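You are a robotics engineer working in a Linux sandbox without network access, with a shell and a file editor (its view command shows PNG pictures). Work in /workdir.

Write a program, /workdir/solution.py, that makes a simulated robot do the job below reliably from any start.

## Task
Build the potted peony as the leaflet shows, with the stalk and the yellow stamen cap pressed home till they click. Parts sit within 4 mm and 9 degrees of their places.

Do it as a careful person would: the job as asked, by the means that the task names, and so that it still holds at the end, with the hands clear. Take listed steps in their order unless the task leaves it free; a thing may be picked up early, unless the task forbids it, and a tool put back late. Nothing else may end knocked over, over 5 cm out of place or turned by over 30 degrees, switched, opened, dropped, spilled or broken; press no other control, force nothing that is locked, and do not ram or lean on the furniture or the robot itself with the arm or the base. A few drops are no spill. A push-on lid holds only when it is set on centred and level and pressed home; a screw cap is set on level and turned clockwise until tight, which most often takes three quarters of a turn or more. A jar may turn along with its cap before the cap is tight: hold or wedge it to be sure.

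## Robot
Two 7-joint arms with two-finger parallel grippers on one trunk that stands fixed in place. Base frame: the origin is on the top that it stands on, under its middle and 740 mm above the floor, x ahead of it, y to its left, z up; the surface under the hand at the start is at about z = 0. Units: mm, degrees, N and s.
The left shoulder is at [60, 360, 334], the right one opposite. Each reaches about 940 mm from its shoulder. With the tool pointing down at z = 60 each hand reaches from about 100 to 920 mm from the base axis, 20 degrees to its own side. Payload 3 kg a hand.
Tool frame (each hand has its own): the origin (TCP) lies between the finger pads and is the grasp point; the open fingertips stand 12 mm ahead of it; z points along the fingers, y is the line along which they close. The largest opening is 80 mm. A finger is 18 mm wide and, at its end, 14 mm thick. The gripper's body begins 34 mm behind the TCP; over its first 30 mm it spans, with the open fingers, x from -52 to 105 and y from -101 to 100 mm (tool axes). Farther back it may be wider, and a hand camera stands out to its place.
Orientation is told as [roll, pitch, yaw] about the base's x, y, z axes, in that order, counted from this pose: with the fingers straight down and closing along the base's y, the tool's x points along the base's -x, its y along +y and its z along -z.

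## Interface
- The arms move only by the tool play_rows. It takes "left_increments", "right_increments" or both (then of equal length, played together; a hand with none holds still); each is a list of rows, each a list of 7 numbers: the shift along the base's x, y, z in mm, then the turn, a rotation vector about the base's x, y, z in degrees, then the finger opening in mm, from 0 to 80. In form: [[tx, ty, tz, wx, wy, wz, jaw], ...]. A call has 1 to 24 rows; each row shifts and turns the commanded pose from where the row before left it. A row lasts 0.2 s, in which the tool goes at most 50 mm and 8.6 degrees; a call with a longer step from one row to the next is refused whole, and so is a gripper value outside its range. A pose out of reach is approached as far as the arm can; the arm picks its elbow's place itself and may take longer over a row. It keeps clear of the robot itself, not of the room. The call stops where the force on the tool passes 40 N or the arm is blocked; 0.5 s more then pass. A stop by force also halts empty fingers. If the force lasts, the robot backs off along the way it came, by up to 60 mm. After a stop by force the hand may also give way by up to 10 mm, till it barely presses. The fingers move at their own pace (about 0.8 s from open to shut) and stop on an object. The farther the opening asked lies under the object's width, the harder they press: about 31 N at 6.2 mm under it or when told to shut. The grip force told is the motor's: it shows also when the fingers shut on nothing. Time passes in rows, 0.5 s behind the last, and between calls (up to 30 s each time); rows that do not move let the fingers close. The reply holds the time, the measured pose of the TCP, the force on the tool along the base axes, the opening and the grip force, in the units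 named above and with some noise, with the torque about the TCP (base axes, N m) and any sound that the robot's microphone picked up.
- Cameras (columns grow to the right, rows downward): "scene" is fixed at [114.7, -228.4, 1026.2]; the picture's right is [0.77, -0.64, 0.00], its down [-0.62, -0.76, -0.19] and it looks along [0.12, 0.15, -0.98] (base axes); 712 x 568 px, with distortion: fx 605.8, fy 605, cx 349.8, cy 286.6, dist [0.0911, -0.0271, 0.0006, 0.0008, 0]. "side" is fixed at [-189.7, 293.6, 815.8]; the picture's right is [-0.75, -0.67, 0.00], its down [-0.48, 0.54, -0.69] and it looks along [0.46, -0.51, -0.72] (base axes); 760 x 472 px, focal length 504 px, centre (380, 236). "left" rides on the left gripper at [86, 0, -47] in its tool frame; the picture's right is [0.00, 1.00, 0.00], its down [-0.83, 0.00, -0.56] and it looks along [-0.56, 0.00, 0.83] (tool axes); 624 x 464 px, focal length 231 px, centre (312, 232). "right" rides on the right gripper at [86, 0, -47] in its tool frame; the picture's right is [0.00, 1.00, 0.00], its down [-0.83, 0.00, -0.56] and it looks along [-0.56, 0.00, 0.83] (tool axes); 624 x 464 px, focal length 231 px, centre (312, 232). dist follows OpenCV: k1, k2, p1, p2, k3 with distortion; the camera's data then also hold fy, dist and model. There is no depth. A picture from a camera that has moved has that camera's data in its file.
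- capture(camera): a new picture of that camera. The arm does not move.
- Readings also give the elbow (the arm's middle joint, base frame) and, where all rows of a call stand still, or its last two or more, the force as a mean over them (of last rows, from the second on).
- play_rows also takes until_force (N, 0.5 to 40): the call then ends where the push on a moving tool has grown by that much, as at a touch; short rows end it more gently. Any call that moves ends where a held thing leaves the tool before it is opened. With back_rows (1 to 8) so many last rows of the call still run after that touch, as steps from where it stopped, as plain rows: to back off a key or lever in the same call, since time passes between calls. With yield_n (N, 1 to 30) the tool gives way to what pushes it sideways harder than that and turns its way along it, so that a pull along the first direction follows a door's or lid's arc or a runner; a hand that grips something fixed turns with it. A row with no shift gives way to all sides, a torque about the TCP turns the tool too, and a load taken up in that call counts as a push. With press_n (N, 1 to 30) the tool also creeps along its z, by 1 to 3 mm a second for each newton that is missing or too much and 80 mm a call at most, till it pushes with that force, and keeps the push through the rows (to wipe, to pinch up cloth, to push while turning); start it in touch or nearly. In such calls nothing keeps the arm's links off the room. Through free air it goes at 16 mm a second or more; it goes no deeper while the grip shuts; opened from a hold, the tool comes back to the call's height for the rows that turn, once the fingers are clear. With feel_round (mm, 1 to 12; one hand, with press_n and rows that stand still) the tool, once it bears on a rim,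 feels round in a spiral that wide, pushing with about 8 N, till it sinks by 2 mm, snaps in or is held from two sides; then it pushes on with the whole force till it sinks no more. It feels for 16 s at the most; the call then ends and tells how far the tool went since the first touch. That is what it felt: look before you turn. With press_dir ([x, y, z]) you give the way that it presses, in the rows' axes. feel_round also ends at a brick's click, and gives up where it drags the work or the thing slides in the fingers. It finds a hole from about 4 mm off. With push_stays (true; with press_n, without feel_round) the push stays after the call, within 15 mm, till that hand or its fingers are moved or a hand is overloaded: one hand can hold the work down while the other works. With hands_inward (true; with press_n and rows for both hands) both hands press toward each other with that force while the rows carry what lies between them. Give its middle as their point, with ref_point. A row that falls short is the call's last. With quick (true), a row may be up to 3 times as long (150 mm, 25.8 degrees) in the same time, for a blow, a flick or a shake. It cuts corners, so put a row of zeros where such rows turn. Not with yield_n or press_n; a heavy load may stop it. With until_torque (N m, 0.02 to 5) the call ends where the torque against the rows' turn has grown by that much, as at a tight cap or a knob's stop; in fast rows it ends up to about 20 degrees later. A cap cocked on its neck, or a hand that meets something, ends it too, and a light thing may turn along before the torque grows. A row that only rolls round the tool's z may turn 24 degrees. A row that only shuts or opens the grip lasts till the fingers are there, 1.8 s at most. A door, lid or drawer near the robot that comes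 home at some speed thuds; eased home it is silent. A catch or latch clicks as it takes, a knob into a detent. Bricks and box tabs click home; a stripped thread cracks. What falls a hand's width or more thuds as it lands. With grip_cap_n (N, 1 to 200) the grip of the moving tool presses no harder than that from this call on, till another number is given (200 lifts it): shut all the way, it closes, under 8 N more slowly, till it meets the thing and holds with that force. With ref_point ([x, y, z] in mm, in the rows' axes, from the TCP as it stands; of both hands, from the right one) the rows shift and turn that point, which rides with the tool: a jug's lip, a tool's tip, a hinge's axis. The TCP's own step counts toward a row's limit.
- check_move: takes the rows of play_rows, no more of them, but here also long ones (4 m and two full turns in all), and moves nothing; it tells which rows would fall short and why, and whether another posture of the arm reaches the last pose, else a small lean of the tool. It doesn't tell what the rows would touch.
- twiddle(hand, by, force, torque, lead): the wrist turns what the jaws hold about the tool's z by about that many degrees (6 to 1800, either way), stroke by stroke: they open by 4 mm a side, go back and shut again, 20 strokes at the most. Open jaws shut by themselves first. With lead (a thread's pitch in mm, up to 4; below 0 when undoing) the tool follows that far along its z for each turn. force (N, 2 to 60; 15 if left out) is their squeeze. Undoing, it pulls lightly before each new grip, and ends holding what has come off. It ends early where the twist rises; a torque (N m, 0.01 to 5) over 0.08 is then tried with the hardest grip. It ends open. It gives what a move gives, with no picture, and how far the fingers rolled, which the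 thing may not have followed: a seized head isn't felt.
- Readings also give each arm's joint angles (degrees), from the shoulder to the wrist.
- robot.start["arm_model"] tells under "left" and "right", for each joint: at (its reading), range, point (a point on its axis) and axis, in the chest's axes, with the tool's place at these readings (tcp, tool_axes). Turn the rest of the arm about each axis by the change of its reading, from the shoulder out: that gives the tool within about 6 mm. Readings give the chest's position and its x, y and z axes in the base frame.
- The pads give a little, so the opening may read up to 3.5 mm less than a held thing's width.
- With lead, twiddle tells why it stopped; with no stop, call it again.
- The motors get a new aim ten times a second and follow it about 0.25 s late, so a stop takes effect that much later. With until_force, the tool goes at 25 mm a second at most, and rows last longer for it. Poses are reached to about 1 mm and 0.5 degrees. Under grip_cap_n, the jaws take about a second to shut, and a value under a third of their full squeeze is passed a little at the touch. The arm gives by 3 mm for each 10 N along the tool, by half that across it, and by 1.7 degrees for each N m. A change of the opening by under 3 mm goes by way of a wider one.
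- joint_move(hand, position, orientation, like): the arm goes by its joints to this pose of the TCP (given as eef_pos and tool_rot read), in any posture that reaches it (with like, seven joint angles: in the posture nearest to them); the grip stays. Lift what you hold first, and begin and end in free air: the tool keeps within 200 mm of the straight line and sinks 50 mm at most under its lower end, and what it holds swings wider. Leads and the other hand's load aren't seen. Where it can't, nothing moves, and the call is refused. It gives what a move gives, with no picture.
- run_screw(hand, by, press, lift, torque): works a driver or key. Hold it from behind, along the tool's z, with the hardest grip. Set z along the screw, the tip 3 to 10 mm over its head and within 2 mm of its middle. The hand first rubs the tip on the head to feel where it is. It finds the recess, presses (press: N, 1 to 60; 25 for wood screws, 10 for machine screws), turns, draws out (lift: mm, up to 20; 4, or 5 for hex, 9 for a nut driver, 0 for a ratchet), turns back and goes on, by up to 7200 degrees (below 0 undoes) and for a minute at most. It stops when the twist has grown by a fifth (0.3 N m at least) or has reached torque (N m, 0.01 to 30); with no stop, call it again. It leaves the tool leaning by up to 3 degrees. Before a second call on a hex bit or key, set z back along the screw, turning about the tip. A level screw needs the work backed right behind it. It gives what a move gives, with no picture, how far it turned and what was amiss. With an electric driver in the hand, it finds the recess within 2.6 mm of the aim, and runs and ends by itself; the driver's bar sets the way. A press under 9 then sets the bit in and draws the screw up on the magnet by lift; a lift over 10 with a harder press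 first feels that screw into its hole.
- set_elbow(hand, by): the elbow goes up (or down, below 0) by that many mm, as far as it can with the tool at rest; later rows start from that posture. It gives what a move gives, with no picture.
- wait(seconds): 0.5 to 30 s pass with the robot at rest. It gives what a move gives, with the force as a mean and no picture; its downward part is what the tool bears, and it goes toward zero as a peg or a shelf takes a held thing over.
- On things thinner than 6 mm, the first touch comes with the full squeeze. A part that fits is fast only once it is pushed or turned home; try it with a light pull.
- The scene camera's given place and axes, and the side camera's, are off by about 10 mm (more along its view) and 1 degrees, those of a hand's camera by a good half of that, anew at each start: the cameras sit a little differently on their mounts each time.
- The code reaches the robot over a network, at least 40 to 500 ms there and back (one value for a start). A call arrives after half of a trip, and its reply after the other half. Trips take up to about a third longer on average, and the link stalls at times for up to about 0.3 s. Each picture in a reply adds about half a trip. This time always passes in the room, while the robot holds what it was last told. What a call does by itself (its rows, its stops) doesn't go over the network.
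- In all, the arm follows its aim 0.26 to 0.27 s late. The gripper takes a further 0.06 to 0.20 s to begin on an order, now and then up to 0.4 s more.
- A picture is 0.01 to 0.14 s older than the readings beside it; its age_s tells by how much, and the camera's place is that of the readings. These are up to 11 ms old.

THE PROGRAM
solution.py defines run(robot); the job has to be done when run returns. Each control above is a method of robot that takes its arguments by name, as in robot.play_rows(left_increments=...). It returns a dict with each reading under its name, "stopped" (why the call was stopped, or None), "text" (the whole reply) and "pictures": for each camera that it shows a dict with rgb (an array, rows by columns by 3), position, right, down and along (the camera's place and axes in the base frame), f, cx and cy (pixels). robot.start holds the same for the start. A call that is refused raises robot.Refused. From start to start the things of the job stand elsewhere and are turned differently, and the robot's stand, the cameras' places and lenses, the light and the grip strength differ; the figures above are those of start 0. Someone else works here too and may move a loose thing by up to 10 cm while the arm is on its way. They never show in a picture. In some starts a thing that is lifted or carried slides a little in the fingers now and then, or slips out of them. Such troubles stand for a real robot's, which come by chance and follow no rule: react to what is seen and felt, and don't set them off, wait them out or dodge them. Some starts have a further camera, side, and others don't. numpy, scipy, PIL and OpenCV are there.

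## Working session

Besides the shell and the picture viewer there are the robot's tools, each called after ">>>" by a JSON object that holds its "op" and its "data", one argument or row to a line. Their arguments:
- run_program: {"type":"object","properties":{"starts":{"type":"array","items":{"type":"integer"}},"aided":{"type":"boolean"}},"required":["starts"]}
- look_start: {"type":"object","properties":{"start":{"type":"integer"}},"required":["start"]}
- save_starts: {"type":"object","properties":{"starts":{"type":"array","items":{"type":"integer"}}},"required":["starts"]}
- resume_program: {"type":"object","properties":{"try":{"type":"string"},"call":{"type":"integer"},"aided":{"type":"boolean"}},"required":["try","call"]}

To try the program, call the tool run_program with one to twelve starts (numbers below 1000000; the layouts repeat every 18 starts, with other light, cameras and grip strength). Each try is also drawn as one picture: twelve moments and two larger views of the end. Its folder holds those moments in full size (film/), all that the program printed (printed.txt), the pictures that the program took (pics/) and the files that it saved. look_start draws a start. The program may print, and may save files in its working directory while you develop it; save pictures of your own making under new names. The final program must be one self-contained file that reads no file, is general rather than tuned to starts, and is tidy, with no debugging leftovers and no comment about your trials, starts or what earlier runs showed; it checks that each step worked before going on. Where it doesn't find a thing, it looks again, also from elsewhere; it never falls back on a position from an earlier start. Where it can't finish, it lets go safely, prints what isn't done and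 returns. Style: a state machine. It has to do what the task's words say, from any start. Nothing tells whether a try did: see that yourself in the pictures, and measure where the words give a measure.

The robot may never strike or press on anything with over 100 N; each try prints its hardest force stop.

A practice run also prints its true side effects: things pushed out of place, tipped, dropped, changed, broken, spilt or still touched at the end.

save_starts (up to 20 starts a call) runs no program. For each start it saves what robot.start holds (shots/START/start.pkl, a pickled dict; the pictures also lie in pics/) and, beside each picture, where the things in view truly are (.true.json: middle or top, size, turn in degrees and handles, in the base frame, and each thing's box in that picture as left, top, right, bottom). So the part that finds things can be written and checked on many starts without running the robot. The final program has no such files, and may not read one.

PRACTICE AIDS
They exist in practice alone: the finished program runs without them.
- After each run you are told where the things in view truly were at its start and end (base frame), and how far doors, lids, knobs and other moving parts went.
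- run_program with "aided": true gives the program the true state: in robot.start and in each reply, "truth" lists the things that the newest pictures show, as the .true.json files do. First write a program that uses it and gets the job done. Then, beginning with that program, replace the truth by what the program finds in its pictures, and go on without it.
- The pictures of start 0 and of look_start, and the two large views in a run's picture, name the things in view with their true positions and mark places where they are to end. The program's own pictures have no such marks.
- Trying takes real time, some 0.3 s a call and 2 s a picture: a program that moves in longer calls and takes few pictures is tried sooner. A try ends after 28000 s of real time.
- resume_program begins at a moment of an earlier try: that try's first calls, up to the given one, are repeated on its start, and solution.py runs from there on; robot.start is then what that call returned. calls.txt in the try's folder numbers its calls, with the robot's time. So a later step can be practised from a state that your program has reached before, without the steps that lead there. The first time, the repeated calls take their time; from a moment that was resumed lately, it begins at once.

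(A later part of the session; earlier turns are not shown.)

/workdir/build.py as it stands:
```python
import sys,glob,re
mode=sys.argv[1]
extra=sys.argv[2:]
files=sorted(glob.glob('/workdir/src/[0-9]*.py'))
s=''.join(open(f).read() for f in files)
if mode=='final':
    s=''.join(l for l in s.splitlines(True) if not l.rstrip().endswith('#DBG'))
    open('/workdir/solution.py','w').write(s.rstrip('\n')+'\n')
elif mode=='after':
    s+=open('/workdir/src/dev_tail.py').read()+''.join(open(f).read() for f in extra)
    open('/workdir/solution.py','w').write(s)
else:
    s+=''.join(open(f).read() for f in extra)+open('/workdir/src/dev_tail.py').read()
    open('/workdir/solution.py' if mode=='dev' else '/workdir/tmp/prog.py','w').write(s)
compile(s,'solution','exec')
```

```bash
cd /workdir && cat src/20_arm.py && sed -n 1,260p src/40_motion.py
```

```text
# ---------------------------------------------------------------------------------------------------- the arm's shape

DOWN = np.diag([-1.0, 1.0, -1.0])
FINGERTIP = 12.5
WIDE_OPEN = 80.0
LINKS = [(0, 333, 0), (0, 0, -90), (0, 316, 90), (82.5, 0, 90), (-82.5, 384, -90), (0, 0, 90), (88, 0, 90)]
FLANGE_TO_TOOL = pose((0, 0, 207)) @ turn(Z, 135.0)
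JOINT_SIGNS = {"left": (-1, 1, -1, -1, -1, -1, -1), "right": (1, 1, 1, -1, 1, -1, 1)}
JOINT_ZEROS = np.array([0, 0, 0, 0, 0, 180, 45.0])
LEAN_BACK = 55
JOINT_LEVERS = np.array([11, 12, 8, 10, 4.5, 5, 2.2])
LINK_BALLS = [
    np.r_[balls((-12, 0, 10), (-75, 0, 10), 2, 100), balls((0, 0, 110), (0, 0, 110), 1, 70)],
    np.r_[balls((0, -75, 0), (0, -25, 0), 2, 66), balls((0, -10, -90), (0, 0, -160), 2, 66)],
    np.r_[balls((0, 0, 75), (0, 0, 25), 2, 66), balls((0, -90, 15), (0, -170, 0), 3, 66)],
    np.r_[balls((0, 0, -100), (20, 10, -55), 2, 64), balls((82, 55, 0), (82, 15, 0), 2, 64)],
    np.r_[balls((0, 0, 55), (0, 0, 15), 2, 64), balls((-82, 100, 0), (-60, 55, 10), 2, 64)],
    np.r_[balls((0, 0, -225), (0, 25, -185), 2, 62), balls((0, 65, -145), (0, 85, -55), 4, 44),
          balls((0, 78, 0), (0, 35, 0), 2, 58)],
    np.r_[balls((0, 0, 5), (45, 5, 5), 2, 55), balls((88, 35, 0), (88, -15, 0), 3, 54)],
    np.r_[balls((0, 0, 78), (0, 0, 78), 1, 52), balls((-52, -52, 80), (52, 52, 80), 5, 32)],
]
LINK_MIRRORS = [(1, -1, 1, 1), (1, -1, 1, 1), (1, 1, -1, 1), (1, -1, 1, 1), (1, 1, -1, 1), (1, -1, 1, 1),
                (1, 1, -1, 1), (1, 1, 1, 1)]
PALM_BALLS = np.r_[
    balls((0, -70, -67), (0, 70, -67), 7, 33), balls((0, -72, -96), (0, 72, -96), 5, 35),
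    balls((11, -89, -45), (11, 89, -45), 9, 12), balls((-11, -89, -45), (-11, 89, -45), 9, 12),
    balls((0, -88, -62), (0, -88, -110), 3, 19), balls((0, 88, -62), (0, 88, -110), 3, 19),
    balls((-41, -11, -54), (-41, -11, -76), 2, 14), balls((-41, 11, -54), (-41, 11, -76), 2, 14)]
CAMERA_BALLS = np.r_[balls((95, -8, -64), (95, 8, -64), 2, 21.5), balls((74, 0, -77), (44, 0, -94), 3, 12)]
WRIST_BALLS = balls((0, 0, -130), (0, 0, -205), 2, 50)
FINGER_BALLS = np.r_[
    balls((-7, 2, FINGERTIP - 2), (7, 2, FINGERTIP - 2), 2, 2),
    balls((-7, 12, FINGERTIP - 2), (7, 12, FINGERTIP - 2), 2, 2),
    balls((0, 7, 3), (0, 8, -6), 2, 8.5), balls((0, 14, -17), (0, 17, -28), 2, 11)]


def finger_balls(opening):
    finger = FINGER_BALLS + [0, opening / 2, 0, 0]
    return np.r_[finger, finger * [1, -1, 1, 1]]


def hand_balls(opening):
    return np.r_[PALM_BALLS, CAMERA_BALLS, finger_balls(opening)]


def tool_pose(place, angles):
    return pose(place, Rotation.from_euler("xyz", angles, degrees=True).as_matrix() @ DOWN)


def tool_angles(p):
    r = p[:3, :3] @ DOWN
    pitch = np.arctan2(-r[2, 0], np.hypot(r[0, 0], r[1, 0]))
    yaw = np.arctan2(r[1, 0], r[0, 0])
    rest = turn(Z, -np.degrees(yaw))[:3, :3] @ r
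    return np.degrees([np.arctan2(-rest[1, 2], rest[1, 1]), pitch, yaw])


class Kinematics:
    """One arm's joints: where its links are, and which postures reach a pose."""

    def __init__(self, hand, start):
        model = start["arm_model"][hand]
        self.signs = np.array(JOINT_SIGNS[hand])
        self.low, self.high = np.array(model["range"], float).T
        self.low[1] = max(self.low[1], -LEAN_BACK)
        self.shoulder = np.add(model["point"][0], start["chest position"])
        self.foot = pose(self.shoulder - LINKS[0][1] * Z)
        self.link_balls = [b * (mirror if hand == "left" else 1) for b, mirror in zip(LINK_BALLS, LINK_MIRRORS)]
        self.mounts = np.array([turn(X, float(twist)) @ pose((length, 0, height)) for length, height, twist in LINKS])

    def frames(self, postures):
        """The poses of the foot, the seven links and the tool, for each posture."""
        turns = self.mounts @ turn(Z, np.atleast_2d(postures) * self.signs + JOINT_ZEROS)
        chain = [np.broadcast_to(self.foot, (len(turns), 4, 4))]
        for joint in range(7):
            chain.append(chain[-1] @ turns[:, joint])
        return np.stack(chain + [chain[-1] @ FLANGE_TO_TOOL], 1)

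    def tool(self, posture):
        return self.frames(posture)[0, -1]

    def elbow(self, posture):
        return self.frames(posture)[0, 4, :3, 3]

    def slack(self, postures):
        """How far the joint nearest to its limit is from it."""
        return np.minimum(postures - self.low, self.high - postures).min(-1)

    def solutions(self, tool):
        """All postures that reach the tool pose, for a row of angles of the last joint."""
        def rz(a):
            return turn(Z, np.degrees(a))[..., :3, :3]

        quarter = np.array([X, -Z, Y])
        offset, upper, fore, wrist = LINKS[3][0], LINKS[2][1], LINKS[4][1], LINKS[6][0]
        flange = tool @ inverse(FLANGE_TO_TOOL)
        q7 = np.radians(np.arange(-160, 161, 4.0))
        r6 = flange[:3, :3] @ rz(-q7) @ quarter.T
        reach = self.shoulder - flange[:3, 3] + wrist * r6[:, :, 0]
        a, b = np.hypot(offset, upper), np.hypot(offset, fore)
        bend = (a * a + b * b - (reach ** 2).sum(1)) / (2 * a * b)
        q4 = np.arccos(np.clip(bend, -1, 1)) - np.pi - np.arctan(offset / upper) - np.arctan(offset / fore)
        ux = offset - offset * np.cos(q4) - upper * np.sin(q4)
        uy = offset * np.sin(q4) - upper * np.cos(q4) - fore
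        seen = np.einsum("nij,ni->nj", r6, reach)
        sine = seen[:, 2] / ux
        possible = (np.abs(bend) < 1) & (np.abs(sine) < 1)
        found = []
        for q5 in np.arcsin(np.clip(sine, -1, 1)), np.pi - np.arcsin(np.clip(sine, -1, 1)):
            q6 = np.arctan2(uy, ux * np.cos(q5)) - np.arctan2(seen[:, 1], seen[:, 0])
            r3 = r6 @ rz(-q6) @ quarter.T @ rz(-q5) @ quarter @ rz(-q4) @ quarter.T
            q1, q2 = np.arctan2(r3[:, 1, 2], r3[:, 0, 2]), np.arccos(np.clip(r3[:, 2, 2], -1, 1))
            q3 = np.arctan2(r3[:, 2, 1], -r3[:, 2, 0])
            for shoulder in (q1, q2, q3), (q1 + np.pi, -q2, q3 + np.pi):
                found.append(np.stack([*shoulder, q4, q5, q6, q7], 1)[possible])
        middle = (self.low + self.high) / 2
        postures = ((np.degrees(np.concatenate(found)) - JOINT_ZEROS) * self.signs - middle + 180) % 360 - 180 + middle
        return postures[self.slack(postures) > 3]

    def follow(self, posture, tools):
        """The postures that the arm passes when the tool goes through the poses, or None where it cannot."""
        passed = [posture]
        for tool in tools:
            for _ in range(7):
                frames = self.frames(posture)[0]
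                miss = np.concatenate(difference(frames[-1], tool))
                if np.abs(miss).max() < 0.1:
                    break
                axes = frames[1:8, :3, 2] * self.signs[:, None]
                rates = np.c_[np.radians(np.cross(axes, frames[-1, :3, 3] - frames[1:8, :3, 3])), axes]
                willing = rates * np.clip(np.minimum(posture - self.low, self.high - posture) / 20, 0.05, 1)[:, None]
                posture = posture + willing @ np.linalg.solve(rates.T @ willing + 1e-3 * np.eye(6), miss)
            if np.abs(miss).max() > 0.1 or self.slack(posture) < 3 or np.linalg.norm(posture - passed[-1]) > 25:
                return None
            passed.append(posture)
        return np.array(passed[1:])

    def body(self, postures, on_tool):
        """Centres and radii of the spheres of the arm and of what rides on its tool, and the link of each."""
        frames, groups = self.frames(postures), self.link_balls + [on_tool]
        centres = [riding(frames[:, k], group) for k, group in enumerate(groups)]
        links = np.repeat(np.arange(len(groups)), [len(g) for g in groups])
        return np.concatenate(centres, 1), np.concatenate(groups)[:, 3], links


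# ---------------------------------------------------------------------------------------------------- the room

MAT_HALF = np.array([145, 280])
MAT_TOP = 8
HOLDER = np.array([115, -250, 0])
PEGS = [(5, 85, 0), (85, 70, 0)]
SHIRTS = np.array([(-28, 318, 0), (205, 520, 41)])


def robot_stand():
    base = pose()
    return [cylinder(base, 54, 0, 47), Solid(pose(35 * Z), (30, 30, 35), 12), cylinder(base, 36, 0, 90),
            box(base, (-90, -30, 80), (73, 30, 113)), box(base, (-90, -37, 80), (0, 37, 137)),
            cylinder(base, 24, 0, 1200)]


def walls(mat):
    """The walls and the shelf, and the room behind the robot, which it does not see."""
    return [box(mat, (375, -FAR, 0), (FAR, FAR, FAR)), box(mat, (-FAR, -FAR, 0), (FAR, -635, FAR)),
            box(mat, (170, -FAR, 680), (FAR, FAR, FAR)), box(pose(), (-FAR, -FAR, 0), (-300, FAR, FAR))]


def leaflet_frame(mat):
    return mat @ pose((158, 0, 0)) @ turn(Y, 29.5)


def furniture(mat):
    """What stands round the mat: walls and shelf, the leaflet's stand, the basket, the shirts and the next table."""
    return walls(mat) + [box(leaflet_frame(mat), (0, -214, 0), (16, 214, 313)),
                         box(mat, (160, -214, 0), (375, 214, 9)), box(mat, (250, -175, 0), (375, 175, 160)),
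                         box(mat, (300, -175, 0), (375, 175, 270)),
                         Solid(mat @ pose((131, -480, 33)), (120, 120, 33), 15),
                         box(mat, *SHIRTS), box(mat, (-FAR, 660, 0), (FAR, FAR, 330))]


def table_and_mat(mat):
    return [box(pose(), (-FAR, -FAR, -FAR), (FAR, FAR, 0)), box(mat, (*(-MAT_HALF - 2), 0), (*(MAT_HALF + 2), MAT_TOP)),
            cylinder(mat @ pose(HOLDER), 19, 0, 38)] + [cylinder(mat @ pose(peg), 6, 0, 24) for peg in PEGS]


def beyond_mat(mat, points):
    return (np.abs(apply(inverse(mat), points)[..., :2]) - MAT_HALF).max(-1)


def on_the_ground(mat, points):
    return points * [1, 1, 0] + np.multiply.outer(beyond_mat(mat, points) < 0, MAT_TOP * Z)


def level_under(mat, points):
    """About how high a part that lies at these points has its foot: on the mat or the table, or on the shirts."""
    on_shirts = (np.abs(apply(inverse(mat), points) - SHIRTS.mean(0)) < np.ptp(SHIRTS, axis=0) / 2)[..., :2].all(-1)
    return np.where(on_shirts, SHIRTS[1, 2], MAT_TOP / 2)


def unseen_parts(mat):
    """What to keep out of before the parts have been found."""
    return [box(mat, (-400, -500, 0), (300, 500, 100)), cylinder(mat @ pose(HOLDER), 40, 0, 235)]


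def unknown_room():
    """What to keep out of before the mat has been seen."""
    base = pose()
    return [box(base, (-FAR, -FAR, -FAR), (FAR, FAR, 0)), box(base, (250, -FAR, 0), (FAR, FAR, 270)),
            box(base, (690, -FAR, 0), (FAR, FAR, FAR)), box(base, (-FAR, -FAR, 0), (FAR, -540, FAR)),
            box(base, (485, -FAR, 680), (FAR, FAR, FAR))]


# ---------------------------------------------------------------------------------------------------- moving

ARM_ROOM = 10
TRAVEL_ROOM = 22
TIGHT_ROOM = 9
VIEW_ROOM = 20
SNUG = 0.5
SELF_ROOM = 18
BASE_ROOM = 33
HANGING_LEAN = 35
TOUCH = 3.0
BUMP = 6.0
GIVE = np.array([0.15, 0.15, 0.4])
GENTLE_GRIP = 8.0
FULL_GRIP = 200.0
OPEN_POSTURE = np.array([0, -30, 0, 120, 0, 80, 0.0])
BENDS = np.concatenate([reach * heading(np.arange(0, 360, 30), rise) for reach in (40, 75) for rise in (10, 40, 65)])


@dataclass
class Option:
    """A way to do something: the tool travels to the path's first pose, slides along it, and may go onward."""
    cost: float
    path: list
    opening: float = WIDE_OPEN
    onward: list = ()
    detail: object = None
    posture: np.ndarray = None


def along(path):
    """Poses on the straight lines through the path, after its first."""
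    return [between(a, b, share) for a, b in zip(path, path[1:]) for share in (1 / 3, 2 / 3, 1)]


class Planner:
    """Collision checks and plans for one arm, while all else stays where it is."""

    def __init__(self, arms, hand):
        self.arms, self.hand, self.arm, self.now = arms, hand, arms.kinematics[hand], arms.posture(hand)
        self.solids = Solids(arms.solids())
        self.robot = np.r_[np.r_[arms.spheres(OTHER[hand]), arms.claimed[OTHER[hand]]] + [0, 0, 0, 6], arms.bases]

    def hand_gaps(self, tools, spheres, solids):
        """The least room that spheres on the tool have to the solids, the bases and the other arm, for each pose."""
        centres = riding(np.asarray(tools), spheres)
        return np.minimum(solids.clearances(centres, spheres[:, 3]),
                          sphere_clearances(self.robot, centres, spheres[:, 3]))

    def gaps(self, postures, on_tool, solids):
        """The least room that the arm has to the solids, the other arm and itself, and to lean, for each posture."""
        centres, radii, links = self.arm.body(postures, on_tool)
        moving = links >= 2
        room = [solids.clearances(centres[:, moving], radii[moving] + ARM_ROOM * (links[moving] < 7)),
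                sphere_clearances(self.robot, centres[:, moving], radii[moving])]
        for near, far, least in ((links <= 2, links >= 6, self.arms.self_room[self.hand]), (links <= 2, links == 5, 10),
                                 (links == 5, links == 8, -12)):
            room.append(3 * (least_gaps(centres, radii, near, far) - least))
        if self.arms.must_hang[self.hand]:
            room.append(3 * (HANGING_LEAN - angle_between(self.arm.frames(postures)[:, -1, :3, 2], -Z)))
        return np.min(room, 0)

    def glide(self, posture, path, opening, solids):
        """The postures in which the bare hand slides along the path, or None where it cannot."""
        passed = self.arm.follow(posture, along(path))
        return passed if passed is not None and self.gaps(passed, hand_balls(opening), solids).min() >= SNUG else None

    def bends(self, near, opening, load, solids):
        """Poses with some room, from which the bare hand can slide to this one, and get back with its load."""
        tools = np.tile(near, (5, len(BENDS), 1, 1))
        tools[..., :3, 3] += np.multiply.outer([0.1, 0.25, 0.5, 0.75, 1], BENDS)
        passed = np.concatenate(tools)
        carried = riding(passed, load), load[:, 3]
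        gaps = np.min([self.hand_gaps(passed, hand_balls(opening), self.solids), solids.clearances(*carried) + 4,
                       sphere_clearances(self.arms.bases, *carried) + BASE_ROOM + 4], 0).reshape(5, -1)
        return tools[-1, (gaps.min(0) > SNUG) & (gaps[-1] > 10)]

    def posture_costs(self, postures):
        travel = np.abs(postures - self.now) @ JOINT_LEVERS / 160
        return travel + 1.5 * np.maximum(0, 18 - self.arm.slack(postures)) + np.abs(postures[:, 2]) / 10

    def with_posture(self, option, solids):
        """The option with the best posture to start it in, or None."""
        loaded, bare = self.arms.on_tool(self.hand, option.opening), hand_balls(option.opening)
        goal, steps = option.path[-1], along([*option.path, *option.onward])
        room = self.hand_gaps(steps, bare, solids).min() if steps else PLENTY
        if room < SNUG or self.hand_gaps(option.path[:1], loaded, self.solids)[0] < (5 if steps else VIEW_ROOM):
            return None
        postures = self.arm.solutions(goal)
        if not len(postures):
            return None
        postures = postures[np.argsort(self.posture_costs(postures))[:60]]
        gaps = self.gaps(postures, bare, solids) if steps else self.gaps(postures, loaded, self.solids)
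        costs = option.cost + self.posture_costs(postures) + 0.5 * np.maximum(0, 32 - gaps) + 3 * max(0, 6 - room)
        for k in [k for k in np.argsort(costs) if gaps[k] > (SNUG if steps else 12)][:15:3]:
            if not steps:
                return replace(option, cost=costs[k], posture=postures[k])
            back = self.glide(postures[k], option.path[::-1], option.opening, solids)
            if back is None or self.gaps(back[-1], loaded, self.solids)[0] < 4:
                continue
            on = self.glide(postures[k], [goal, *option.onward], option.opening, solids) if option.onward else back
            if on is not None:
                cramped = max(0, 12 - self.arm.slack(np.r_[back, on]).min())
                return replace(option, cost=costs[k] + 1.5 * cramped, posture=back[-1])
        return None

    def feasible(self, options, solids):
        """The options that the arm can carry out, each with its posture, the likely ones first."""
        starts, goals = [np.reshape([o.path[k] for o in options], (-1, 4, 4)) for k in (0, -1)]
        likeness = (starts[:, :3, :3] * self.arms.tool(self.hand)[:3, :3]).sum((1, 2))
        order = np.argsort([o.cost for o in options] + np.degrees(np.arccos(np.clip(likeness / 2 - 0.5, -1, 1))) / 18)
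        bulk = np.r_[PALM_BALLS, CAMERA_BALLS, WRIST_BALLS]
        for first in range(0, len(order), 40):
            batch = order[first:first + 40]
            free = ((self.hand_gaps(starts[batch], bulk, self.solids) > 5)
                    & (self.hand_gaps(goals[batch], bulk, solids) > 0))
            yield from filter(None, (self.with_posture(options[k], solids) for k in batch[free]))

    def way_into_the_open(self, posture, on_tool):
        """Postures, each a small step on from the one before, that have more and more room."""
        way, room = [posture], self.gaps(posture, on_tool, self.solids)[0]
        for _ in range(10):
            steps = self.arms.random.normal(size=(60, 7)) * (8 + max(room, 0) / 2) / JOINT_LEVERS
            tried = np.clip(way[-1] + steps, self.arm.low + 4, self.arm.high - 4)
            gaps = self.gaps(tried, on_tool, self.solids)
            if gaps.max() > room:
                way, room = way + [tried[gaps.argmax()]], gaps.max()
            if room > PLENTY - 3:
                break
        return way

    def route(self, goal):
        """Postures that lead to the goal with straight joint moves: two trees grow from the ends till they meet."""
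        on_tool, ends, random = self.arms.on_tool(self.hand), [self.now, goal], self.arms.random
        trail = self.arms.trail[self.hand][::-1]
        narrows = np.array(ends + trail)
        least = np.maximum(self.gaps(narrows, on_tool, self.solids) - 2, [-FAR] * 2 + [4] * len(trail))

        def farthest(start, target):
            """How far the straight way from the start to the target is free, as a share of it."""
            shares = np.linspace(0, 1, int(np.abs(target - start) @ JOINT_LEVERS / 24) + 2)
            for first in range(1, len(shares), 24):
                passed = start + shares[first:first + 24, None] * (target - start)
                need = (least + 0.03 * np.abs(passed[:, None] - narrows) @ JOINT_LEVERS).min(1)
                tight = self.gaps(passed, on_tool, self.solids) < np.minimum(need, room)
                if tight.any():
                    return shares[first + tight.argmax() - 1]
            return 1

        def grow(tree, target, way=None):
            """Adds a branch toward the target to the tree, a list of ways from its root; tells whether it got there."""
            way = way or min(tree, key=lambda w: np.square((w[-1] - target) * JOINT_LEVERS).sum())
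            share = farthest(way[-1], target)
            if share > 0:
                tree.append(way + [way[-1] + (share if share == 1 else 0.8 * share) * (target - way[-1])])
            return share == 1

        room = TRAVEL_ROOM
        if farthest(*ends) == 1:
            return [goal]
        trees = [[[end]] for end in ends]
        for tree, end in zip(trees, ends):
            for posture in self.way_into_the_open(end, on_tool)[1:]:
                grow(tree, posture)
        for count in range(220):
            tree, other = trees[count % 2], trees[1 - count % 2]
            if count == 30:
                tree.append([self.now])
                all(grow(tree, posture, tree[-1]) for posture in trail)
            elif count == 70:
                room = TIGHT_ROOM
            if grow(other, tree[-1][-1]):
                way, route = trees[0][-1] + trees[1][-1][::-1], [self.now]
                while len(way) > 1:
                    way = way[next(k for k in range(len(way) - 1, 0, -1) if k == 1 or farthest(way[0], way[k]) == 1):]
                    route.append(way[0])
                return route[1:]
            about = other[random.integers(len(other))][-1] * 0.7 + 0.3 * random.choice([*ends, OPEN_POSTURE])
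            spread = random.uniform(8, 35) * np.array([1, 1, 1, 1, 1.5, 1.2, 1.5])
            tried = np.clip(about + random.normal(size=(12, 7)) * spread, self.arm.low + 6, self.arm.high - 6)
            grow(other, tried[self.gaps(tried, on_tool, self.solids).argmax()])
        return None

    def sweep(self, route):
        """How long the tool's way is on this route, where what lies high up or far off the straight way counts more."""
        postures = np.concatenate([np.linspace(a, b, 10) for a, b in zip([self.now, *route], route)])
        way = self.arm.frames(postures)[:, -1, :3, 3]
        astray = cdist(way[:, :2], np.linspace(way[0, :2], way[-1, :2], 10)).min(1)
        return np.linalg.norm(np.diff(way, axis=0), axis=1) @ (way[:, 2] + 3 * astray)[1:]

    def best_route(self, goal):
        """A route to the goal, or None; with a load, the one of several that sweeps it about least."""
        routes = (self.route(goal) for _ in range(6 if len(self.arms.load[self.hand]) else 1))
```

```bash
cd /workdir && sed -n 260,510p src/40_motion.py; cat tmp/quiet.py; sed -n 1,129p src/dev_tail.py
```

```text
        routes = (self.route(goal) for _ in range(6 if len(self.arms.load[self.hand]) else 1))
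        return min(itertools.takewhile(bool, routes), key=self.sweep, default=None)


class Arms:
    """Both arms: their readings, what stands round them, and their motion."""

    def __init__(self, robot):
        self.robot = robot
        self.reply = robot.start
        self.kinematics = {hand: Kinematics(hand, robot.start) for hand in HANDS}
        self.bases = np.concatenate([moved_balls(arm.foot, arm.link_balls[0]) + [0, 0, 0, BASE_ROOM]
                                     for arm in self.kinematics.values()])
        self.jaws = dict.fromkeys(HANDS, WIDE_OPEN)
        self.mount_error = dict.fromkeys(HANDS, pose())
        self.load = dict.fromkeys(HANDS, np.zeros((0, 4)))
        self.must_hang = dict.fromkeys(HANDS, False)
        self.claimed = dict.fromkeys(HANDS, np.zeros((0, 4)))
        self.trail = {hand: [] for hand in HANDS}
        self.self_room = dict.fromkeys(HANDS, SELF_ROOM)
        self.out_of_reach = {hand: [] for hand in HANDS}
        self.whim = 0.0
        self.room = unknown_room()
        self.things = {}
        self.way_out = {hand: [] for hand in HANDS}
        self.clicked = self.popped = False
        self.random = np.random.default_rng(0)

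    # readings

    def posture(self, hand):
        return np.array(self.reply[hand + "_joint angles"], float)

    def tool(self, hand):
        return tool_pose(self.reply[hand + "_eef_pos"], self.reply[hand + "_tool_rot"])

    def opening(self, hand):
        return self.reply[hand + "_opening"]

    def note(self, reply):
        self.reply = reply
        for sound in re.findall("snap|click|pop", str(reply.get("heard"))):
            self.clicked, self.popped = sound != "pop", sound == "pop"
        return reply["stopped"]

    def spheres(self, hand, loaded=True):
        on_tool = self.on_tool(hand) if loaded else hand_balls(self.opening(hand))
        centres, radii, _ = self.kinematics[hand].body(self.posture(hand), on_tool)
        return np.c_[centres[0], radii]

    def claim(self, hand, path):
        """Keeps the other arm out of the room that this one will need along the path; None gives the room back."""
        passed = self.kinematics[hand].follow(self.posture(hand), along(path)) if path else None
        self.claimed[hand] = np.zeros((0, 4))
        if passed is not None:
            centres, radii, _ = self.kinematics[hand].body(passed[1::2], self.on_tool(hand))
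            self.claimed[hand] = np.concatenate([np.c_[c, radii] for c in centres])

    def on_tool(self, hand, opening=None):
        """Spheres for the hand on its way: with its load, and with no gap between the fingers."""
        opening = self.opening(hand) if opening is None else opening
        gap = [balls((0, -opening / 3, z), (0, opening / 3, z), 3, 12) for z in (0, -20)]
        return np.concatenate([hand_balls(opening), self.load[hand]] + gap)

    def capture(self, hand):
        tool = self.tool(hand)
        fingers = moved_balls(tool, finger_balls(self.opening(hand)))
        blockers = np.r_[fingers, self.spheres(OTHER[hand], loaded=False)]
        picture = Picture(hand, self.robot.capture(camera=hand)["pictures"][hand],
                          self.mount_error[hand], tool, blockers)
        dbg_picture(picture)  #DBG
        return picture

    # planning

    def solids(self, ignore=()):
        return self.room + robot_stand() + [s for name, shape in self.things.items()
                                            if name not in ignore for s in shape]

    def standing_round(self, ignore):
        """All solids but the first two, which are the table and the mat."""
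        return Solids(self.solids(ignore)[2:])

    def start_afresh(self):
        """Drops what the setbacks of one step have taught."""
        self.self_room = dict.fromkeys(HANDS, SELF_ROOM)
        self.out_of_reach = {hand: [] for hand in HANDS}
        self.whim = 0.0

    def can_slide(self, hand, path, opening):
        return Planner(self, hand).glide(self.posture(hand), path, opening, Solids(self.solids())) is not None

    def ranked(self, hand, options, ignore=(), enough=10):
        """Some options that the arm can carry out, each with its posture, the best first.

        The things to ignore count at the first pose only, and so does the load.
        """
        options = [replace(o, cost=o.cost + self.whim * self.random.random()) for o in options
                   if not any(alike(p, missed) for missed in self.out_of_reach[hand] for p in o.path)]
        found = Planner(self, hand).feasible(options, Solids(self.solids(ignore)))
        return sorted(itertools.islice(found, enough), key=lambda o: o.cost)

    # motion

    def joint_move(self, hand, goal):
        """A straight joint move, in halves where the tool would swing wide or the robot finds it too long."""
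        start = self.posture(hand)
        way = self.kinematics[hand].frames(np.linspace(start, goal, 12))[:, -1, :3, 3]
        swing = np.linalg.norm(way - np.linspace(way[0], way[-1], 12), axis=1).max()
        if swing < 110 and min(way[0, 2], way[-1, 2]) - way[:, 2].min() < 25:
            if self.go_to_posture(hand, goal):
                return
            if np.abs(goal - start) @ JOINT_LEVERS < 250:
                self.beware_of(hand, goal)
                raise Refusal("the robot refuses the move")
        self.joint_move(hand, (start + goal) / 2)
        self.joint_move(hand, goal)

    def beware_of(self, hand, posture):
        """Where the robot balks at a tightly folded posture, asks for more room between hand and shoulder."""
        centres, radii, links = self.kinematics[hand].body(posture, hand_balls(self.opening(hand)))
        room = least_gaps(centres, radii, links <= 2, links >= 6)[0]
        dbg("  beware", hand, room)  #DBG
        if room < PLENTY:
            self.self_room[hand] = max(self.self_room[hand], room + 6)

    def go_to_posture(self, hand, goal):
        """Tells whether the robot made the move."""
        arm = self.kinematics[hand]
        tool = arm.tool(goal)
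        _state["from"] = self.posture(hand)  #DBG
        try:
            stopped = self.note(self.robot.joint_move(
                hand=hand, position=tool[:3, 3].tolist(), orientation=tool_angles(tool).tolist(), like=goal.tolist()))
        except self.robot.Refused:
            dbg_joints(hand, goal, self.posture(hand), True)  #DBG
            return False
        dbg_joints(hand, goal, self.posture(hand))  #DBG
        if stopped:
            raise Setback(f"the {hand} arm was stopped on its way: {stopped}")
        if np.linalg.norm(arm.elbow(self.posture(hand)) - arm.elbow(goal)) > 40:
            raise Refusal("the arm took another posture")
        return True

    def travel(self, hand, options):
        """Takes an arm to the start of the first of the ranked options that it can get to."""
        cut_off = []
        for option in options:
            if len(cut_off) >= 4 or any(np.abs(option.posture - p) @ JOINT_LEVERS < 400 for p in cut_off):
                continue
            route = Planner(self, hand).best_route(option.posture)
            if route is None:
                dbg("no route")  #DBG
                cut_off.append(option.posture)
                continue
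            try:
                for posture in route:
                    self.trail[hand].append(self.posture(hand))
                    self.joint_move(hand, posture)
            except Refusal:
                cut_off.append(option.posture)
                continue
            return option
        if options: dbg("  options", len(options), hand)  #DBG
        raise Refusal("no free way for the arm")

    def rows(self, hand, steps, **limits):
        """Plays steps of shift and turn, with the jaws as last told; tells why they were stopped."""
        rows = [[*map(float, step), self.jaws[hand]] for step in steps]
        for first in range(0, len(rows), 24):
            if self.note(self.robot.play_rows(**{hand + "_increments": rows[first:first + 24]}, **limits)):
                break
        dbg_slid(self, hand)  #DBG
        return self.reply["stopped"]

    def slide(self, hand, goal, pace=15.0, **limits):
        """Moves the tool in a straight line, by so many mm a row."""
        shift, twist = difference(self.tool(hand), goal)
        count = int(max(np.linalg.norm(shift) / pace, np.linalg.norm(twist) / 5)) + 1
        dbg_slide(self, hand, goal)  #DBG
        stopped = self.rows(hand, [np.r_[shift, twist] / count] * count, **limits)
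        if "out of reach" in self.reply["text"]:
            self.beware_of(hand, self.posture(hand))
            self.out_of_reach[hand].append(goal)
        return stopped

    def settle(self, hand, goal):
        """Slides to the goal and takes out what is left of the distance."""
        for _ in range(3):
            stopped = self.slide(hand, goal, 5, until_force=BUMP)
            if stopped:
                raise Setback(f"the {hand} hand was stopped: {stopped}")
            shift, twist = difference(self.tool(hand), goal)
            if np.linalg.norm(shift) < 0.45 and np.linalg.norm(twist) < 0.4:
                return
        if np.linalg.norm(shift) > 2:
            raise Setback(f"the {hand} hand fell short")

    def draw_back(self, hand):
        while self.way_out[hand]:
            if self.slide(hand, self.way_out[hand].pop(0), 10):
                raise Setback(f"the {hand} hand was stopped as it drew back")

    def rest(self, hand, count=1):
        return self.rows(hand, [np.zeros(6)] * count)

    def set_jaws(self, hand, opening):
        if opening != self.jaws[hand] or opening > self.opening(hand) + 2:
            self.jaws[hand] = float(opening)
            self.rest(hand)

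    def shut(self, hand, grip):
        """Shuts the fingers; for a shallow grip gently, and with their tips pressed down as far as they go."""
        limits = dict(grip_cap_n=GENTLE_GRIP, press_n=TOUCH) if grip.shallow else dict(grip_cap_n=FULL_GRIP)
        rows = [[0.0] * 6 + [jaws] for jaws in [self.jaws[hand]] * 5 * grip.shallow + [0.0, 0.0]]
        self.jaws[hand] = 0.0
        self.note(self.robot.play_rows(**{hand + "_increments": rows}, **limits))
        self.rest(hand)
        force = np.array(self.reply[hand + "_force"])
        if np.linalg.norm(force) > BUMP:
            # A part that has swung between the fingers bears on the ground: the hand gives way.
            dbg("  gives way", force)  #DBG
            self.slide(hand, shifted(self.tool(hand), np.clip(force * GIVE, -8, 8)), 2)

    def go_home(self, hand):
        homes = [Option(k, [tool_pose((x, SIDE[hand] * y, z), (0, 0, 0))])
                 for k, (x, y, z) in enumerate([(360, 370, 400), (400, 330, 420), (420, 380, 380)])]
        if all(np.linalg.norm(self.tool(hand)[:3, 3] - home.path[0][:3, 3]) > 5 for home in homes):
            self.travel(hand, self.ranked(hand, homes))
        self.trail[hand].clear()
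        if not len(self.load[hand]):
            self.set_jaws(hand, WIDE_OPEN)

    def park(self, hand):
        """Takes the arm out of the way; where the other one bars its way, that one goes first."""
        try:
            self.go_home(hand)
        except Refusal:
            self.go_home(OTHER[hand])
            self.go_home(hand)

    def look(self, hand, views):
        """Takes a picture from the first of the ranked views that the arm can get to."""
        self.travel(hand, views)
        self.rest(hand)
        return self.capture(hand)




_print = print


def print(*a, **k):
    with open("log.txt", "a") as f: _print(*a, file=f)
    if not k: _print(*[str(x)[:110] for x in a])


# ---- development only
import pickle, time, os
np.set_printoptions(suppress=True, precision=2, linewidth=200)
_state = {"n": 0, "robot": None, "truth": {}}


def _fmt(a):
    if isinstance(a, (float, np.floating)): return "%.2f" % a
    if isinstance(a, np.ndarray) and a.shape == (4, 4): return "%s z%s" % (np.round(a[:3, 3], 1), np.array2string(a[:3, 2], precision=3))
    return str(a)


def dbg(*a):
    r = _state["robot"]
    print("[%s c%s]" % (r.time if r else "", r.calls if r else ""), *[_fmt(x) for x in a], flush=True)


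def dbg_picture(p):
    _state["n"] += 1
    p.number = _state["n"]
    r = _state["robot"]
    if r is None or not r.save: return
    d = {k: v for k, v in p.__dict__.items() if k != "rgb"}
    d["png"] = cv2.imencode(".png", p.rgb)[1]
    d["truth"] = r.truth
    pickle.dump(d, open("p%03d.pkl" % p.number, "wb"))


def dbg_dump(tag, **k):
    r = _state["robot"]
    if r is None or not r.save: return
    _state["d"] = _state.get("d", 0) + 1
    k["tag"] = tag
    if "pictures" in k:
        k["cameras"] = [p.camera for p in k["pictures"]]
        k["pictures"] = [p.number for p in k["pictures"]]
    k["truth"] = list(_state["truth"].values())
    pickle.dump(k, open("d%03d.pkl" % _state["d"], "wb"))


def dbg_joints(hand, goal, got, refused=False):
    if _state["robot"].save:
        open("moves.txt", "a").write(" ".join([hand, str(int(refused))] + ["%.1f" % x for x in np.r_[_state["from"], goal, got]]) + "\n")
    if refused: dbg("refused", hand, _state["from"].round(), goal.round())
    elif np.abs(goal - got).max() > 15: dbg("joints off", hand, goal, got - goal)


class Spy:
    def __init__(s, robot, save=True):
        s.r, s.start, s.Refused, s.time, s.calls, s.truth, s.save = robot, robot.start, robot.Refused, 0, 0, robot.start.get("truth"), save
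        s.keep(s.truth)

    def keep(s, truth):
        seen = {}
        for t in truth or []:
            seen.setdefault(t["name"], []).append(t)
        for n, ts in seen.items():
            for t in ts:
                key = (n, tuple(t["centre"])) if n in ("stem sleeve", "folded teal t-shirt") else n
                _state["truth"][key] = t

    def __getattr__(s, name):
        def call(**k):
            s.calls += 1
            o = getattr(s.r, name)(**k)
            s.time = o.get("time", s.time)
            if name == "capture": s.truth = o.get("truth"); s.keep(s.truth)
            if o.get("heard"): dbg("heard", o["heard"])
            if o.get("stopped") and "as much as was asked" not in o["stopped"]: dbg("STOPPED", name, o["stopped"][:70], [(o[h + "_eef_pos"], o[h + "_opening"]) for h in HANDS if h + " hand" in o["stopped"]], o.get("hardest press of base, trunk or arm so far"))
            return o
        return call


_run = run


def run(robot):
    _state["robot"] = Spy(robot)
    t = time.process_time()
    try:
        _run(_state["robot"])
    finally:
        dbg("cpu", time.process_time() - t, "pictures", _state["n"], "MB", __import__("resource").getrusage(0).ru_maxrss // 1024)


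def dbg_fit(shape, pictures, poses, best, total, count):
    _state["fit"] = (total / np.maximum(count, 1), count)
    if _state["robot"] is not None:
        t, c = agreement(shape.whole, pictures, np.array(poses))
        dbg("  fit", [p.number for p in pictures], total / np.maximum(count, 1), count, (t - .3 * c).round(), best)


TRUE_NAMES = {"pot": "weighted pot", "stalk": "flower stalk", "lower sleeve": "stem sleeve", "upper sleeve": "stem sleeve"}


def dbg_state(b, state):
    _state["s"] = _state.get("s", 0) + 1
    dbg(state.__name__, (b.early + b.todo)[:1], b.hand, "s%d cpu %.0f" % (_state["s"], time.process_time()))
    plain = lambda v: {"grip": vars(v)} if isinstance(v, Grip) else {"option": vars(v)} if isinstance(v, Option) else v
    d = dict(b={k: plain(v) for k, v in vars(b).items() if k != "arms" and not callable(v)}, state=state.__name__,
             arms={k: v for k, v in vars(b.arms).items() if k in ("jaws", "mount_error", "load", "claimed", "whim", "trail", "self_room")},
             things={n: [vars(s) for s in ss] for n, ss in b.arms.things.items()},
             reply={k: v for k, v in b.arms.reply.items() if k.startswith(("left_", "right_"))})
    if _state["robot"].save: pickle.dump(d, open("s%03d.pkl" % _state["s"], "wb"))
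    elif _state.get("folder"): pickle.dump(d, open(_state["folder"] + "/s%03d.pkl" % _state["s"], "wb"))


def dbg_aim(b, pictures, part, found, plant):
    dbg_dump("aim", pictures=pictures, name=b.name, guess=part, found=found, plant=plant, plant_guess=b.plant, tool=b.arms.tool(b.hand))
    dbg("  eyes", [(round(azimuth_of(p.eye - part[:3, 3])), round(np.linalg.norm(p.eye - part[:3, 3]))) for p in pictures])
    if found is not None:
        h = inverse(found) @ b.arms.tool(b.hand); g = b.grip.held
        dbg("  in hand", inverse(b.arms.tool(b.hand))[:3, :3] @ (found[:3, 3] - part[:3, 3]), "tilt", angle_between(found[:3, 2], part[:3, 2]),
            "tcp r,h", np.hypot(*h[:2, 3]), h[2, 3], "lean", angle_between(h[:3, 2], -Z), "was", angle_between(g[:3, 2], -Z))
    if plant is not None:
        dbg("  plant", apply(plant, 246 * Z) - apply(b.plant, 246 * Z), apply(plant, 246 * Z))


def dbg_slide(arms, hand, goal):
    _state["slide"] = arms.posture(hand), arms.tool(hand)


def dbg_slid(arms, hand):
    if "slide" not in _state: return
    q, t = _state.pop("slide")
    f = arms.kinematics[hand].follow(q, along([t, arms.tool(hand)]))
    if f is None or np.abs(f[-1] - arms.posture(hand)).max() > 4: dbg("  drift", hand, q.round(), None if f is None else (f[-1] - q).round(), (arms.posture(hand) - q).round())
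```

```bash
cd /workdir && python3 build.py after tmp/quiet.py
```

```text
(no output)
```

>>> {"op": "run_program", "data": {
  "starts": [91,92,100,102]
}}

```text
start 91: the program ran to its end; ended at 1529 s after 801 calls; force stops 0; side effects: none; picture: runs/053_start91/film.png
truly, at the start (base frame, mm): weighted pot middle [254.0, 36.0, 41.0], turned -171.0 degrees; large leaf spray middle [381.0, 230.0, 18.0], turned -90.0 degrees; stem sleeve middle [218.0, -42.0, 21.0], turned 80.0 degrees; small leaf spray middle [165.0, 265.0, 18.0], turned -172.0 degrees; stem sleeve middle [272.0, 313.0, 21.0], turned 42.0 degrees; calyx middle [158.0, 148.0, 9.0], turned 170.0 degrees; large petal ring middle [385.0, -90.0, 24.0], turned -90.0 degrees; medium petal ring middle [210.0, -182.0, 24.0], turned -162.0 degrees; small petal ring middle [96.0, 10.0, 14.0], turned 5.0 degrees; flower stalk middle [429.0, -199.0, 113.0], turned -90.0 degrees; stamen cap middle [338.0, 51.0, 18.0], turned 17.0 degrees; folded teal t-shirt middle [400.0, 465.0, 31.0], turned -89.0 degrees; folded teal t-shirt middle [410.0, 470.0, 10.0], turned -91.0 degrees; leaflet middle [575.0, 50.0, 133.0], turned -90.0 degrees; peony board middle [315.0, 50.0, 18.0], turned -90.0 degrees; teal t-shirt middle [443.0, -422.0, 26.0]
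truly, at the end (base frame, mm): weighted pot middle [254.0, 36.0, 41.0], turned -171.0 degrees; large leaf spray middle [256.0, 21.0, 110.0], turned -89.0 degrees; small leaf spray middle [265.0, 31.0, 150.0], turned -30.0 degrees; stem sleeve middle [255.0, 36.0, 128.0], turned -29.0 degrees; calyx middle [253.0, 34.0, 189.0], turned -142.0 degrees; large petal ring middle [254.0, 36.0, 212.0], turned -22.0 degrees; medium petal ring middle [255.0, 36.0, 228.0], turned -171.0 degrees; small petal ring middle [255.0, 37.0, 241.0], turned -124.0 degrees; flower stalk middle [254.0, 36.0, 149.0], turned -45.0 degrees; stamen cap middle [254.0, 36.0, 255.0], turned 76.0 degrees; teal t-shirt middle [443.0, -422.0, 26.0]; folded teal t-shirt middle [400.0, 465.0, 31.0], turned -89.0 degrees; shirt basket middle [445.0, -430.0, 30.0], turned -90.0 degrees; folded teal t-shirt middle [410.0, 470.0, 10.0], turned -91.0 degrees
upper sleeve: the right arm was stopped on its way: stopped (right hand): the arm was blocked (forearm on some
large petal ring: it has swung in the fingers
large petal ring: it has swung in the fingers
large petal ring: it has swung in the fingers
medium petal ring: the hand has no room to thread it
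The peony is built.

start 92: the program ran to its end; ended at 1154 s after 710 calls; force stops 0; side effects: none; picture: runs/053_start92/film.png
truly, at the start (base frame, mm): weighted pot middle [345.0, 0.0, 41.0], turned -90.0 degrees; large leaf spray middle [431.0, 180.0, 18.0], turned -90.0 degrees; stem sleeve middle [333.0, -109.0, 21.0], turned 6.0 degrees; small leaf spray middle [287.0, 134.0, 18.0], turned 159.0 degrees; stem sleeve middle [135.0, 129.0, 13.0], turned 2.0 degrees; calyx middle [459.0, 57.0, 15.0], turned 58.0 degrees; large petal ring middle [435.0, -140.0, 24.0], turned -90.0 degrees; medium petal ring middle [204.0, -271.0, 18.0], turned -49.0 degrees; small petal ring middle [152.0, -104.0, 14.0], turned 88.0 degrees; flower stalk middle [482.0, -251.0, 113.0], turned -90.0 degrees; stamen cap middle [195.0, 137.0, 10.0], turned -98.0 degrees; leaflet middle [625.0, 0.0, 133.0], turned -90.0 degrees; folded teal t-shirt middle [450.0, 415.0, 31.0], turned -89.0 degrees; teal t-shirt middle [493.0, -472.0, 26.0]; folded teal t-shirt middle [460.0, 419.0, 10.0], turned -91.0 degrees; shirt basket middle [495.0, -480.0, 30.0], turned -90.0 degrees
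truly, at the end (base frame, mm): weighted pot middle [345.0, 0.0, 41.0], turned -90.0 degrees; large leaf spray middle [346.0, -15.0, 110.0], turned -88.0 degrees; stem sleeve middle [345.0, 0.0, 128.0], turned 158.0 degrees; small leaf spray middle [335.0, -7.0, 150.0], turned -149.0 degrees; stem sleeve middle [345.0, 0.0, 169.0], turned 42.0 degrees; calyx middle [346.0, -2.0, 189.0], turned -68.0 degrees; large petal ring middle [345.0, -1.0, 212.0], turned -97.0 degrees; medium petal ring middle [345.0, 1.0, 228.0], turned -98.0 degrees; small petal ring middle [344.0, 0.0, 241.0], turned 14.0 degrees; flower stalk middle [345.0, 0.0, 149.0], turned -45.0 degrees; stamen cap middle [345.0, 0.0, 255.0], turned 109.0 degrees; folded teal t-shirt middle [450.0, 415.0, 31.0], turned -89.0 degrees; teal t-shirt middle [493.0, -472.0, 26.0]; folded teal t-shirt middle [460.0, 419.0, 10.0], turned -91.0 degrees; shirt basket middle [495.0, -480.0, 30.0], turned -90.0 degrees
stamen cap: the left arm was stopped on its way: stopped (left hand): the held thing left the tool; the comman
The peony is built.

start 100: the program ran to its end; ended at 1206 s after 674 calls; force stops 0; side effects: none; picture: runs/053_start100/film.png
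truly, at the start (base frame, mm): weighted pot middle [196.0, 7.0, 38.0], turned 5.0 degrees; large leaf spray middle [446.0, 142.0, 18.0], turned -179.0 degrees; stem sleeve middle [312.0, 293.0, 6.0], turned -179.0 degrees; small leaf spray middle [217.0, 178.0, 18.0], turned -138.0 degrees; stem sleeve middle [469.0, -18.0, 21.0], turned -13.0 degrees; calyx middle [154.0, -141.0, 7.0], turned 128.0 degrees; large petal ring middle [430.0, -158.0, 24.0], turned 85.0 degrees; medium petal ring middle [249.0, -318.0, 16.0], turned 64.0 degrees; small petal ring middle [319.0, -141.0, 22.0], turned 36.0 degrees; flower stalk middle [479.0, -249.0, 113.0], turned -90.0 degrees; stamen cap middle [312.0, 18.0, 18.0], turned 38.0 degrees; leaflet middle [625.0, 0.0, 133.0], turned -90.0 degrees; teal t-shirt middle [493.0, -472.0, 26.0]; shirt basket middle [495.0, -480.0, 30.0], turned -90.0 degrees; folded teal t-shirt middle [450.0, 415.0, 31.0], turned -89.0 degrees; peony board middle [365.0, 0.0, 18.0], turned -90.0 degrees
truly, at the end (base frame, mm): weighted pot middle [176.0, 7.0, 33.0], turned 6.0 degrees; large leaf spray middle [183.0, 21.0, 102.0], turned 60.0 degrees; stem sleeve middle [176.0, 7.0, 120.0], turned -34.0 degrees; small leaf spray middle [188.0, 8.0, 142.0], turned 1.0 degrees; stem sleeve middle [175.0, 7.0, 161.0], turned -70.0 degrees; calyx middle [175.0, 9.0, 181.0], turned 100.0 degrees; large petal ring middle [176.0, 7.0, 204.0], turned -53.0 degrees; medium petal ring middle [175.0, 7.0, 220.0], turned 0.0 degrees; small petal ring middle [176.0, 6.0, 233.0], turned 80.0 degrees; flower stalk middle [176.0, 7.0, 141.0], turned -16.0 degrees; stamen cap middle [175.0, 7.0, 249.0], turned 9.0 degrees; folded teal t-shirt middle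 [450.0, 415.0, 31.0], turned -89.0 degrees; teal t-shirt middle [493.0, -472.0, 26.0]; folded teal t-shirt middle [460.0, 420.0, 10.0], turned -91.0 degrees; shirt basket middle [495.0, -480.0, 30.0], turned -90.0 degrees
stamen cap: the hand has no room to thread it
The peony is built.

start 102: the program ran to its end; ended at 1417 s after 710 calls; force stops 0; side effects: none; picture: runs/053_start102/film.png
truly, at the start (base frame, mm): weighted pot middle [265.0, -97.0, 41.0], turned -169.0 degrees; large leaf spray middle [431.0, 80.0, 18.0], turned -90.0 degrees; stem sleeve middle [182.0, 55.0, 13.0], turned -170.0 degrees; small leaf spray middle [168.0, 172.0, 10.0], turned 58.0 degrees; stem sleeve middle [418.0, -90.0, 21.0], turned -113.0 degrees; calyx middle [293.0, 136.0, 15.0], turned -31.0 degrees; large petal ring middle [377.0, -251.0, 24.0], turned -76.0 degrees; medium petal ring middle [186.0, -341.0, 16.0], turned 88.0 degrees; small petal ring middle [208.0, -233.0, 16.0], turned 113.0 degrees; flower stalk middle [482.0, -351.0, 113.0], turned -90.0 degrees; stamen cap middle [434.0, -368.0, 18.0], turned -132.0 degrees; leaflet middle [626.0, -91.0, 133.0], turned -90.0 degrees; peony board middle [365.0, -100.0, 18.0], turned -90.0 degrees; teal t-shirt middle [493.0, -572.0, 26.0]; shirt basket middle [495.0, -580.0, 30.0], turned -90.0 degrees; folded teal t-shirt middle [450.0, 315.0, 31.0], turned -89.0 degrees
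truly, at the end (base frame, mm): weighted pot middle [255.0, -74.0, 41.0], turned -171.0 degrees; large leaf spray middle [270.0, -70.0, 110.0], turned 12.0 degrees; stem sleeve middle [254.0, -74.0, 169.0], turned 156.0 degrees; small leaf spray middle [257.0, -62.0, 150.0], turned 71.0 degrees; stem sleeve middle [255.0, -73.0, 128.0], turned -76.0 degrees; calyx middle [252.0, -75.0, 189.0], turned -166.0 degrees; large petal ring middle [254.0, -74.0, 212.0], turned -154.0 degrees; medium petal ring middle [255.0, -75.0, 228.0], turned 110.0 degrees; small petal ring middle [255.0, -74.0, 241.0], turned 81.0 degrees; flower stalk middle [255.0, -74.0, 149.0], turned -47.0 degrees; stamen cap middle [255.0, -74.0, 255.0], turned -104.0 degrees; folded teal t-shirt middle [450.0, 315.0, 31.0], turned -89.0 degrees; folded teal t-shirt middle [460.0, 319.0, 10.0], turned -91.0 degrees; teal t-shirt middle [493.0, -572.0, 26.0]; shirt basket middle [495.0, -580.0, 30.0], turned -90.0 degrees
small petal ring: it is not where it was seen
small petal ring: it has moved
small petal ring: it is not where it was seen
small petal ring: it has moved
small petal ring: it is not where it was seen
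small petal ring: it has moved
The peony is built.
```

```bash
cd /workdir && cp tmp/solution_052.py solution.py; for s in 91 92 100 102; do echo == $s; grep -n "STOPPED\|calibration" runs/053_start$s/log.txt | cut -c1-250; done
```

```text
== 91
3:[92.2 c61] calibration 5572 0.52 [ 4.08  7.37 -3.97  0.52 -0.16 -0.19 -3.7   1.31  1.35  0.24  0.2   0.19]
27:[170.2 c85] STOPPED joint_move stopped (right hand): the arm was blocked (forearm on something outsid [([479.6, -314.9, 563.6], 32.7)] 79 N
== 92
3:[71.8 c59] calibration 4671 0.57 [-0.3   7.22 -8.53 -1.89 -0.17  1.07  2.78  4.17  0.19 -0.78  0.04 -0.08]
254:[1004.5 c613] STOPPED joint_move stopped (left hand): the held thing left the tool; the commanded pose  [([394.1, 189.9, 272.4], 0.0)] None
== 100
3:[81.0 c59] calibration 7100 0.47 [ 0.97  3.41  4.45 -0.32 -0.03  0.65  2.05 -2.72 23.94 -0.12  0.26  0.17]
== 102
3:[92.7 c58] calibration 5670 0.50 [-1.38 -0.94 -2.87 -0.04  0.92 -0.14 -2.36  4.42 -1.24  0.69  0.78  0.14]
```

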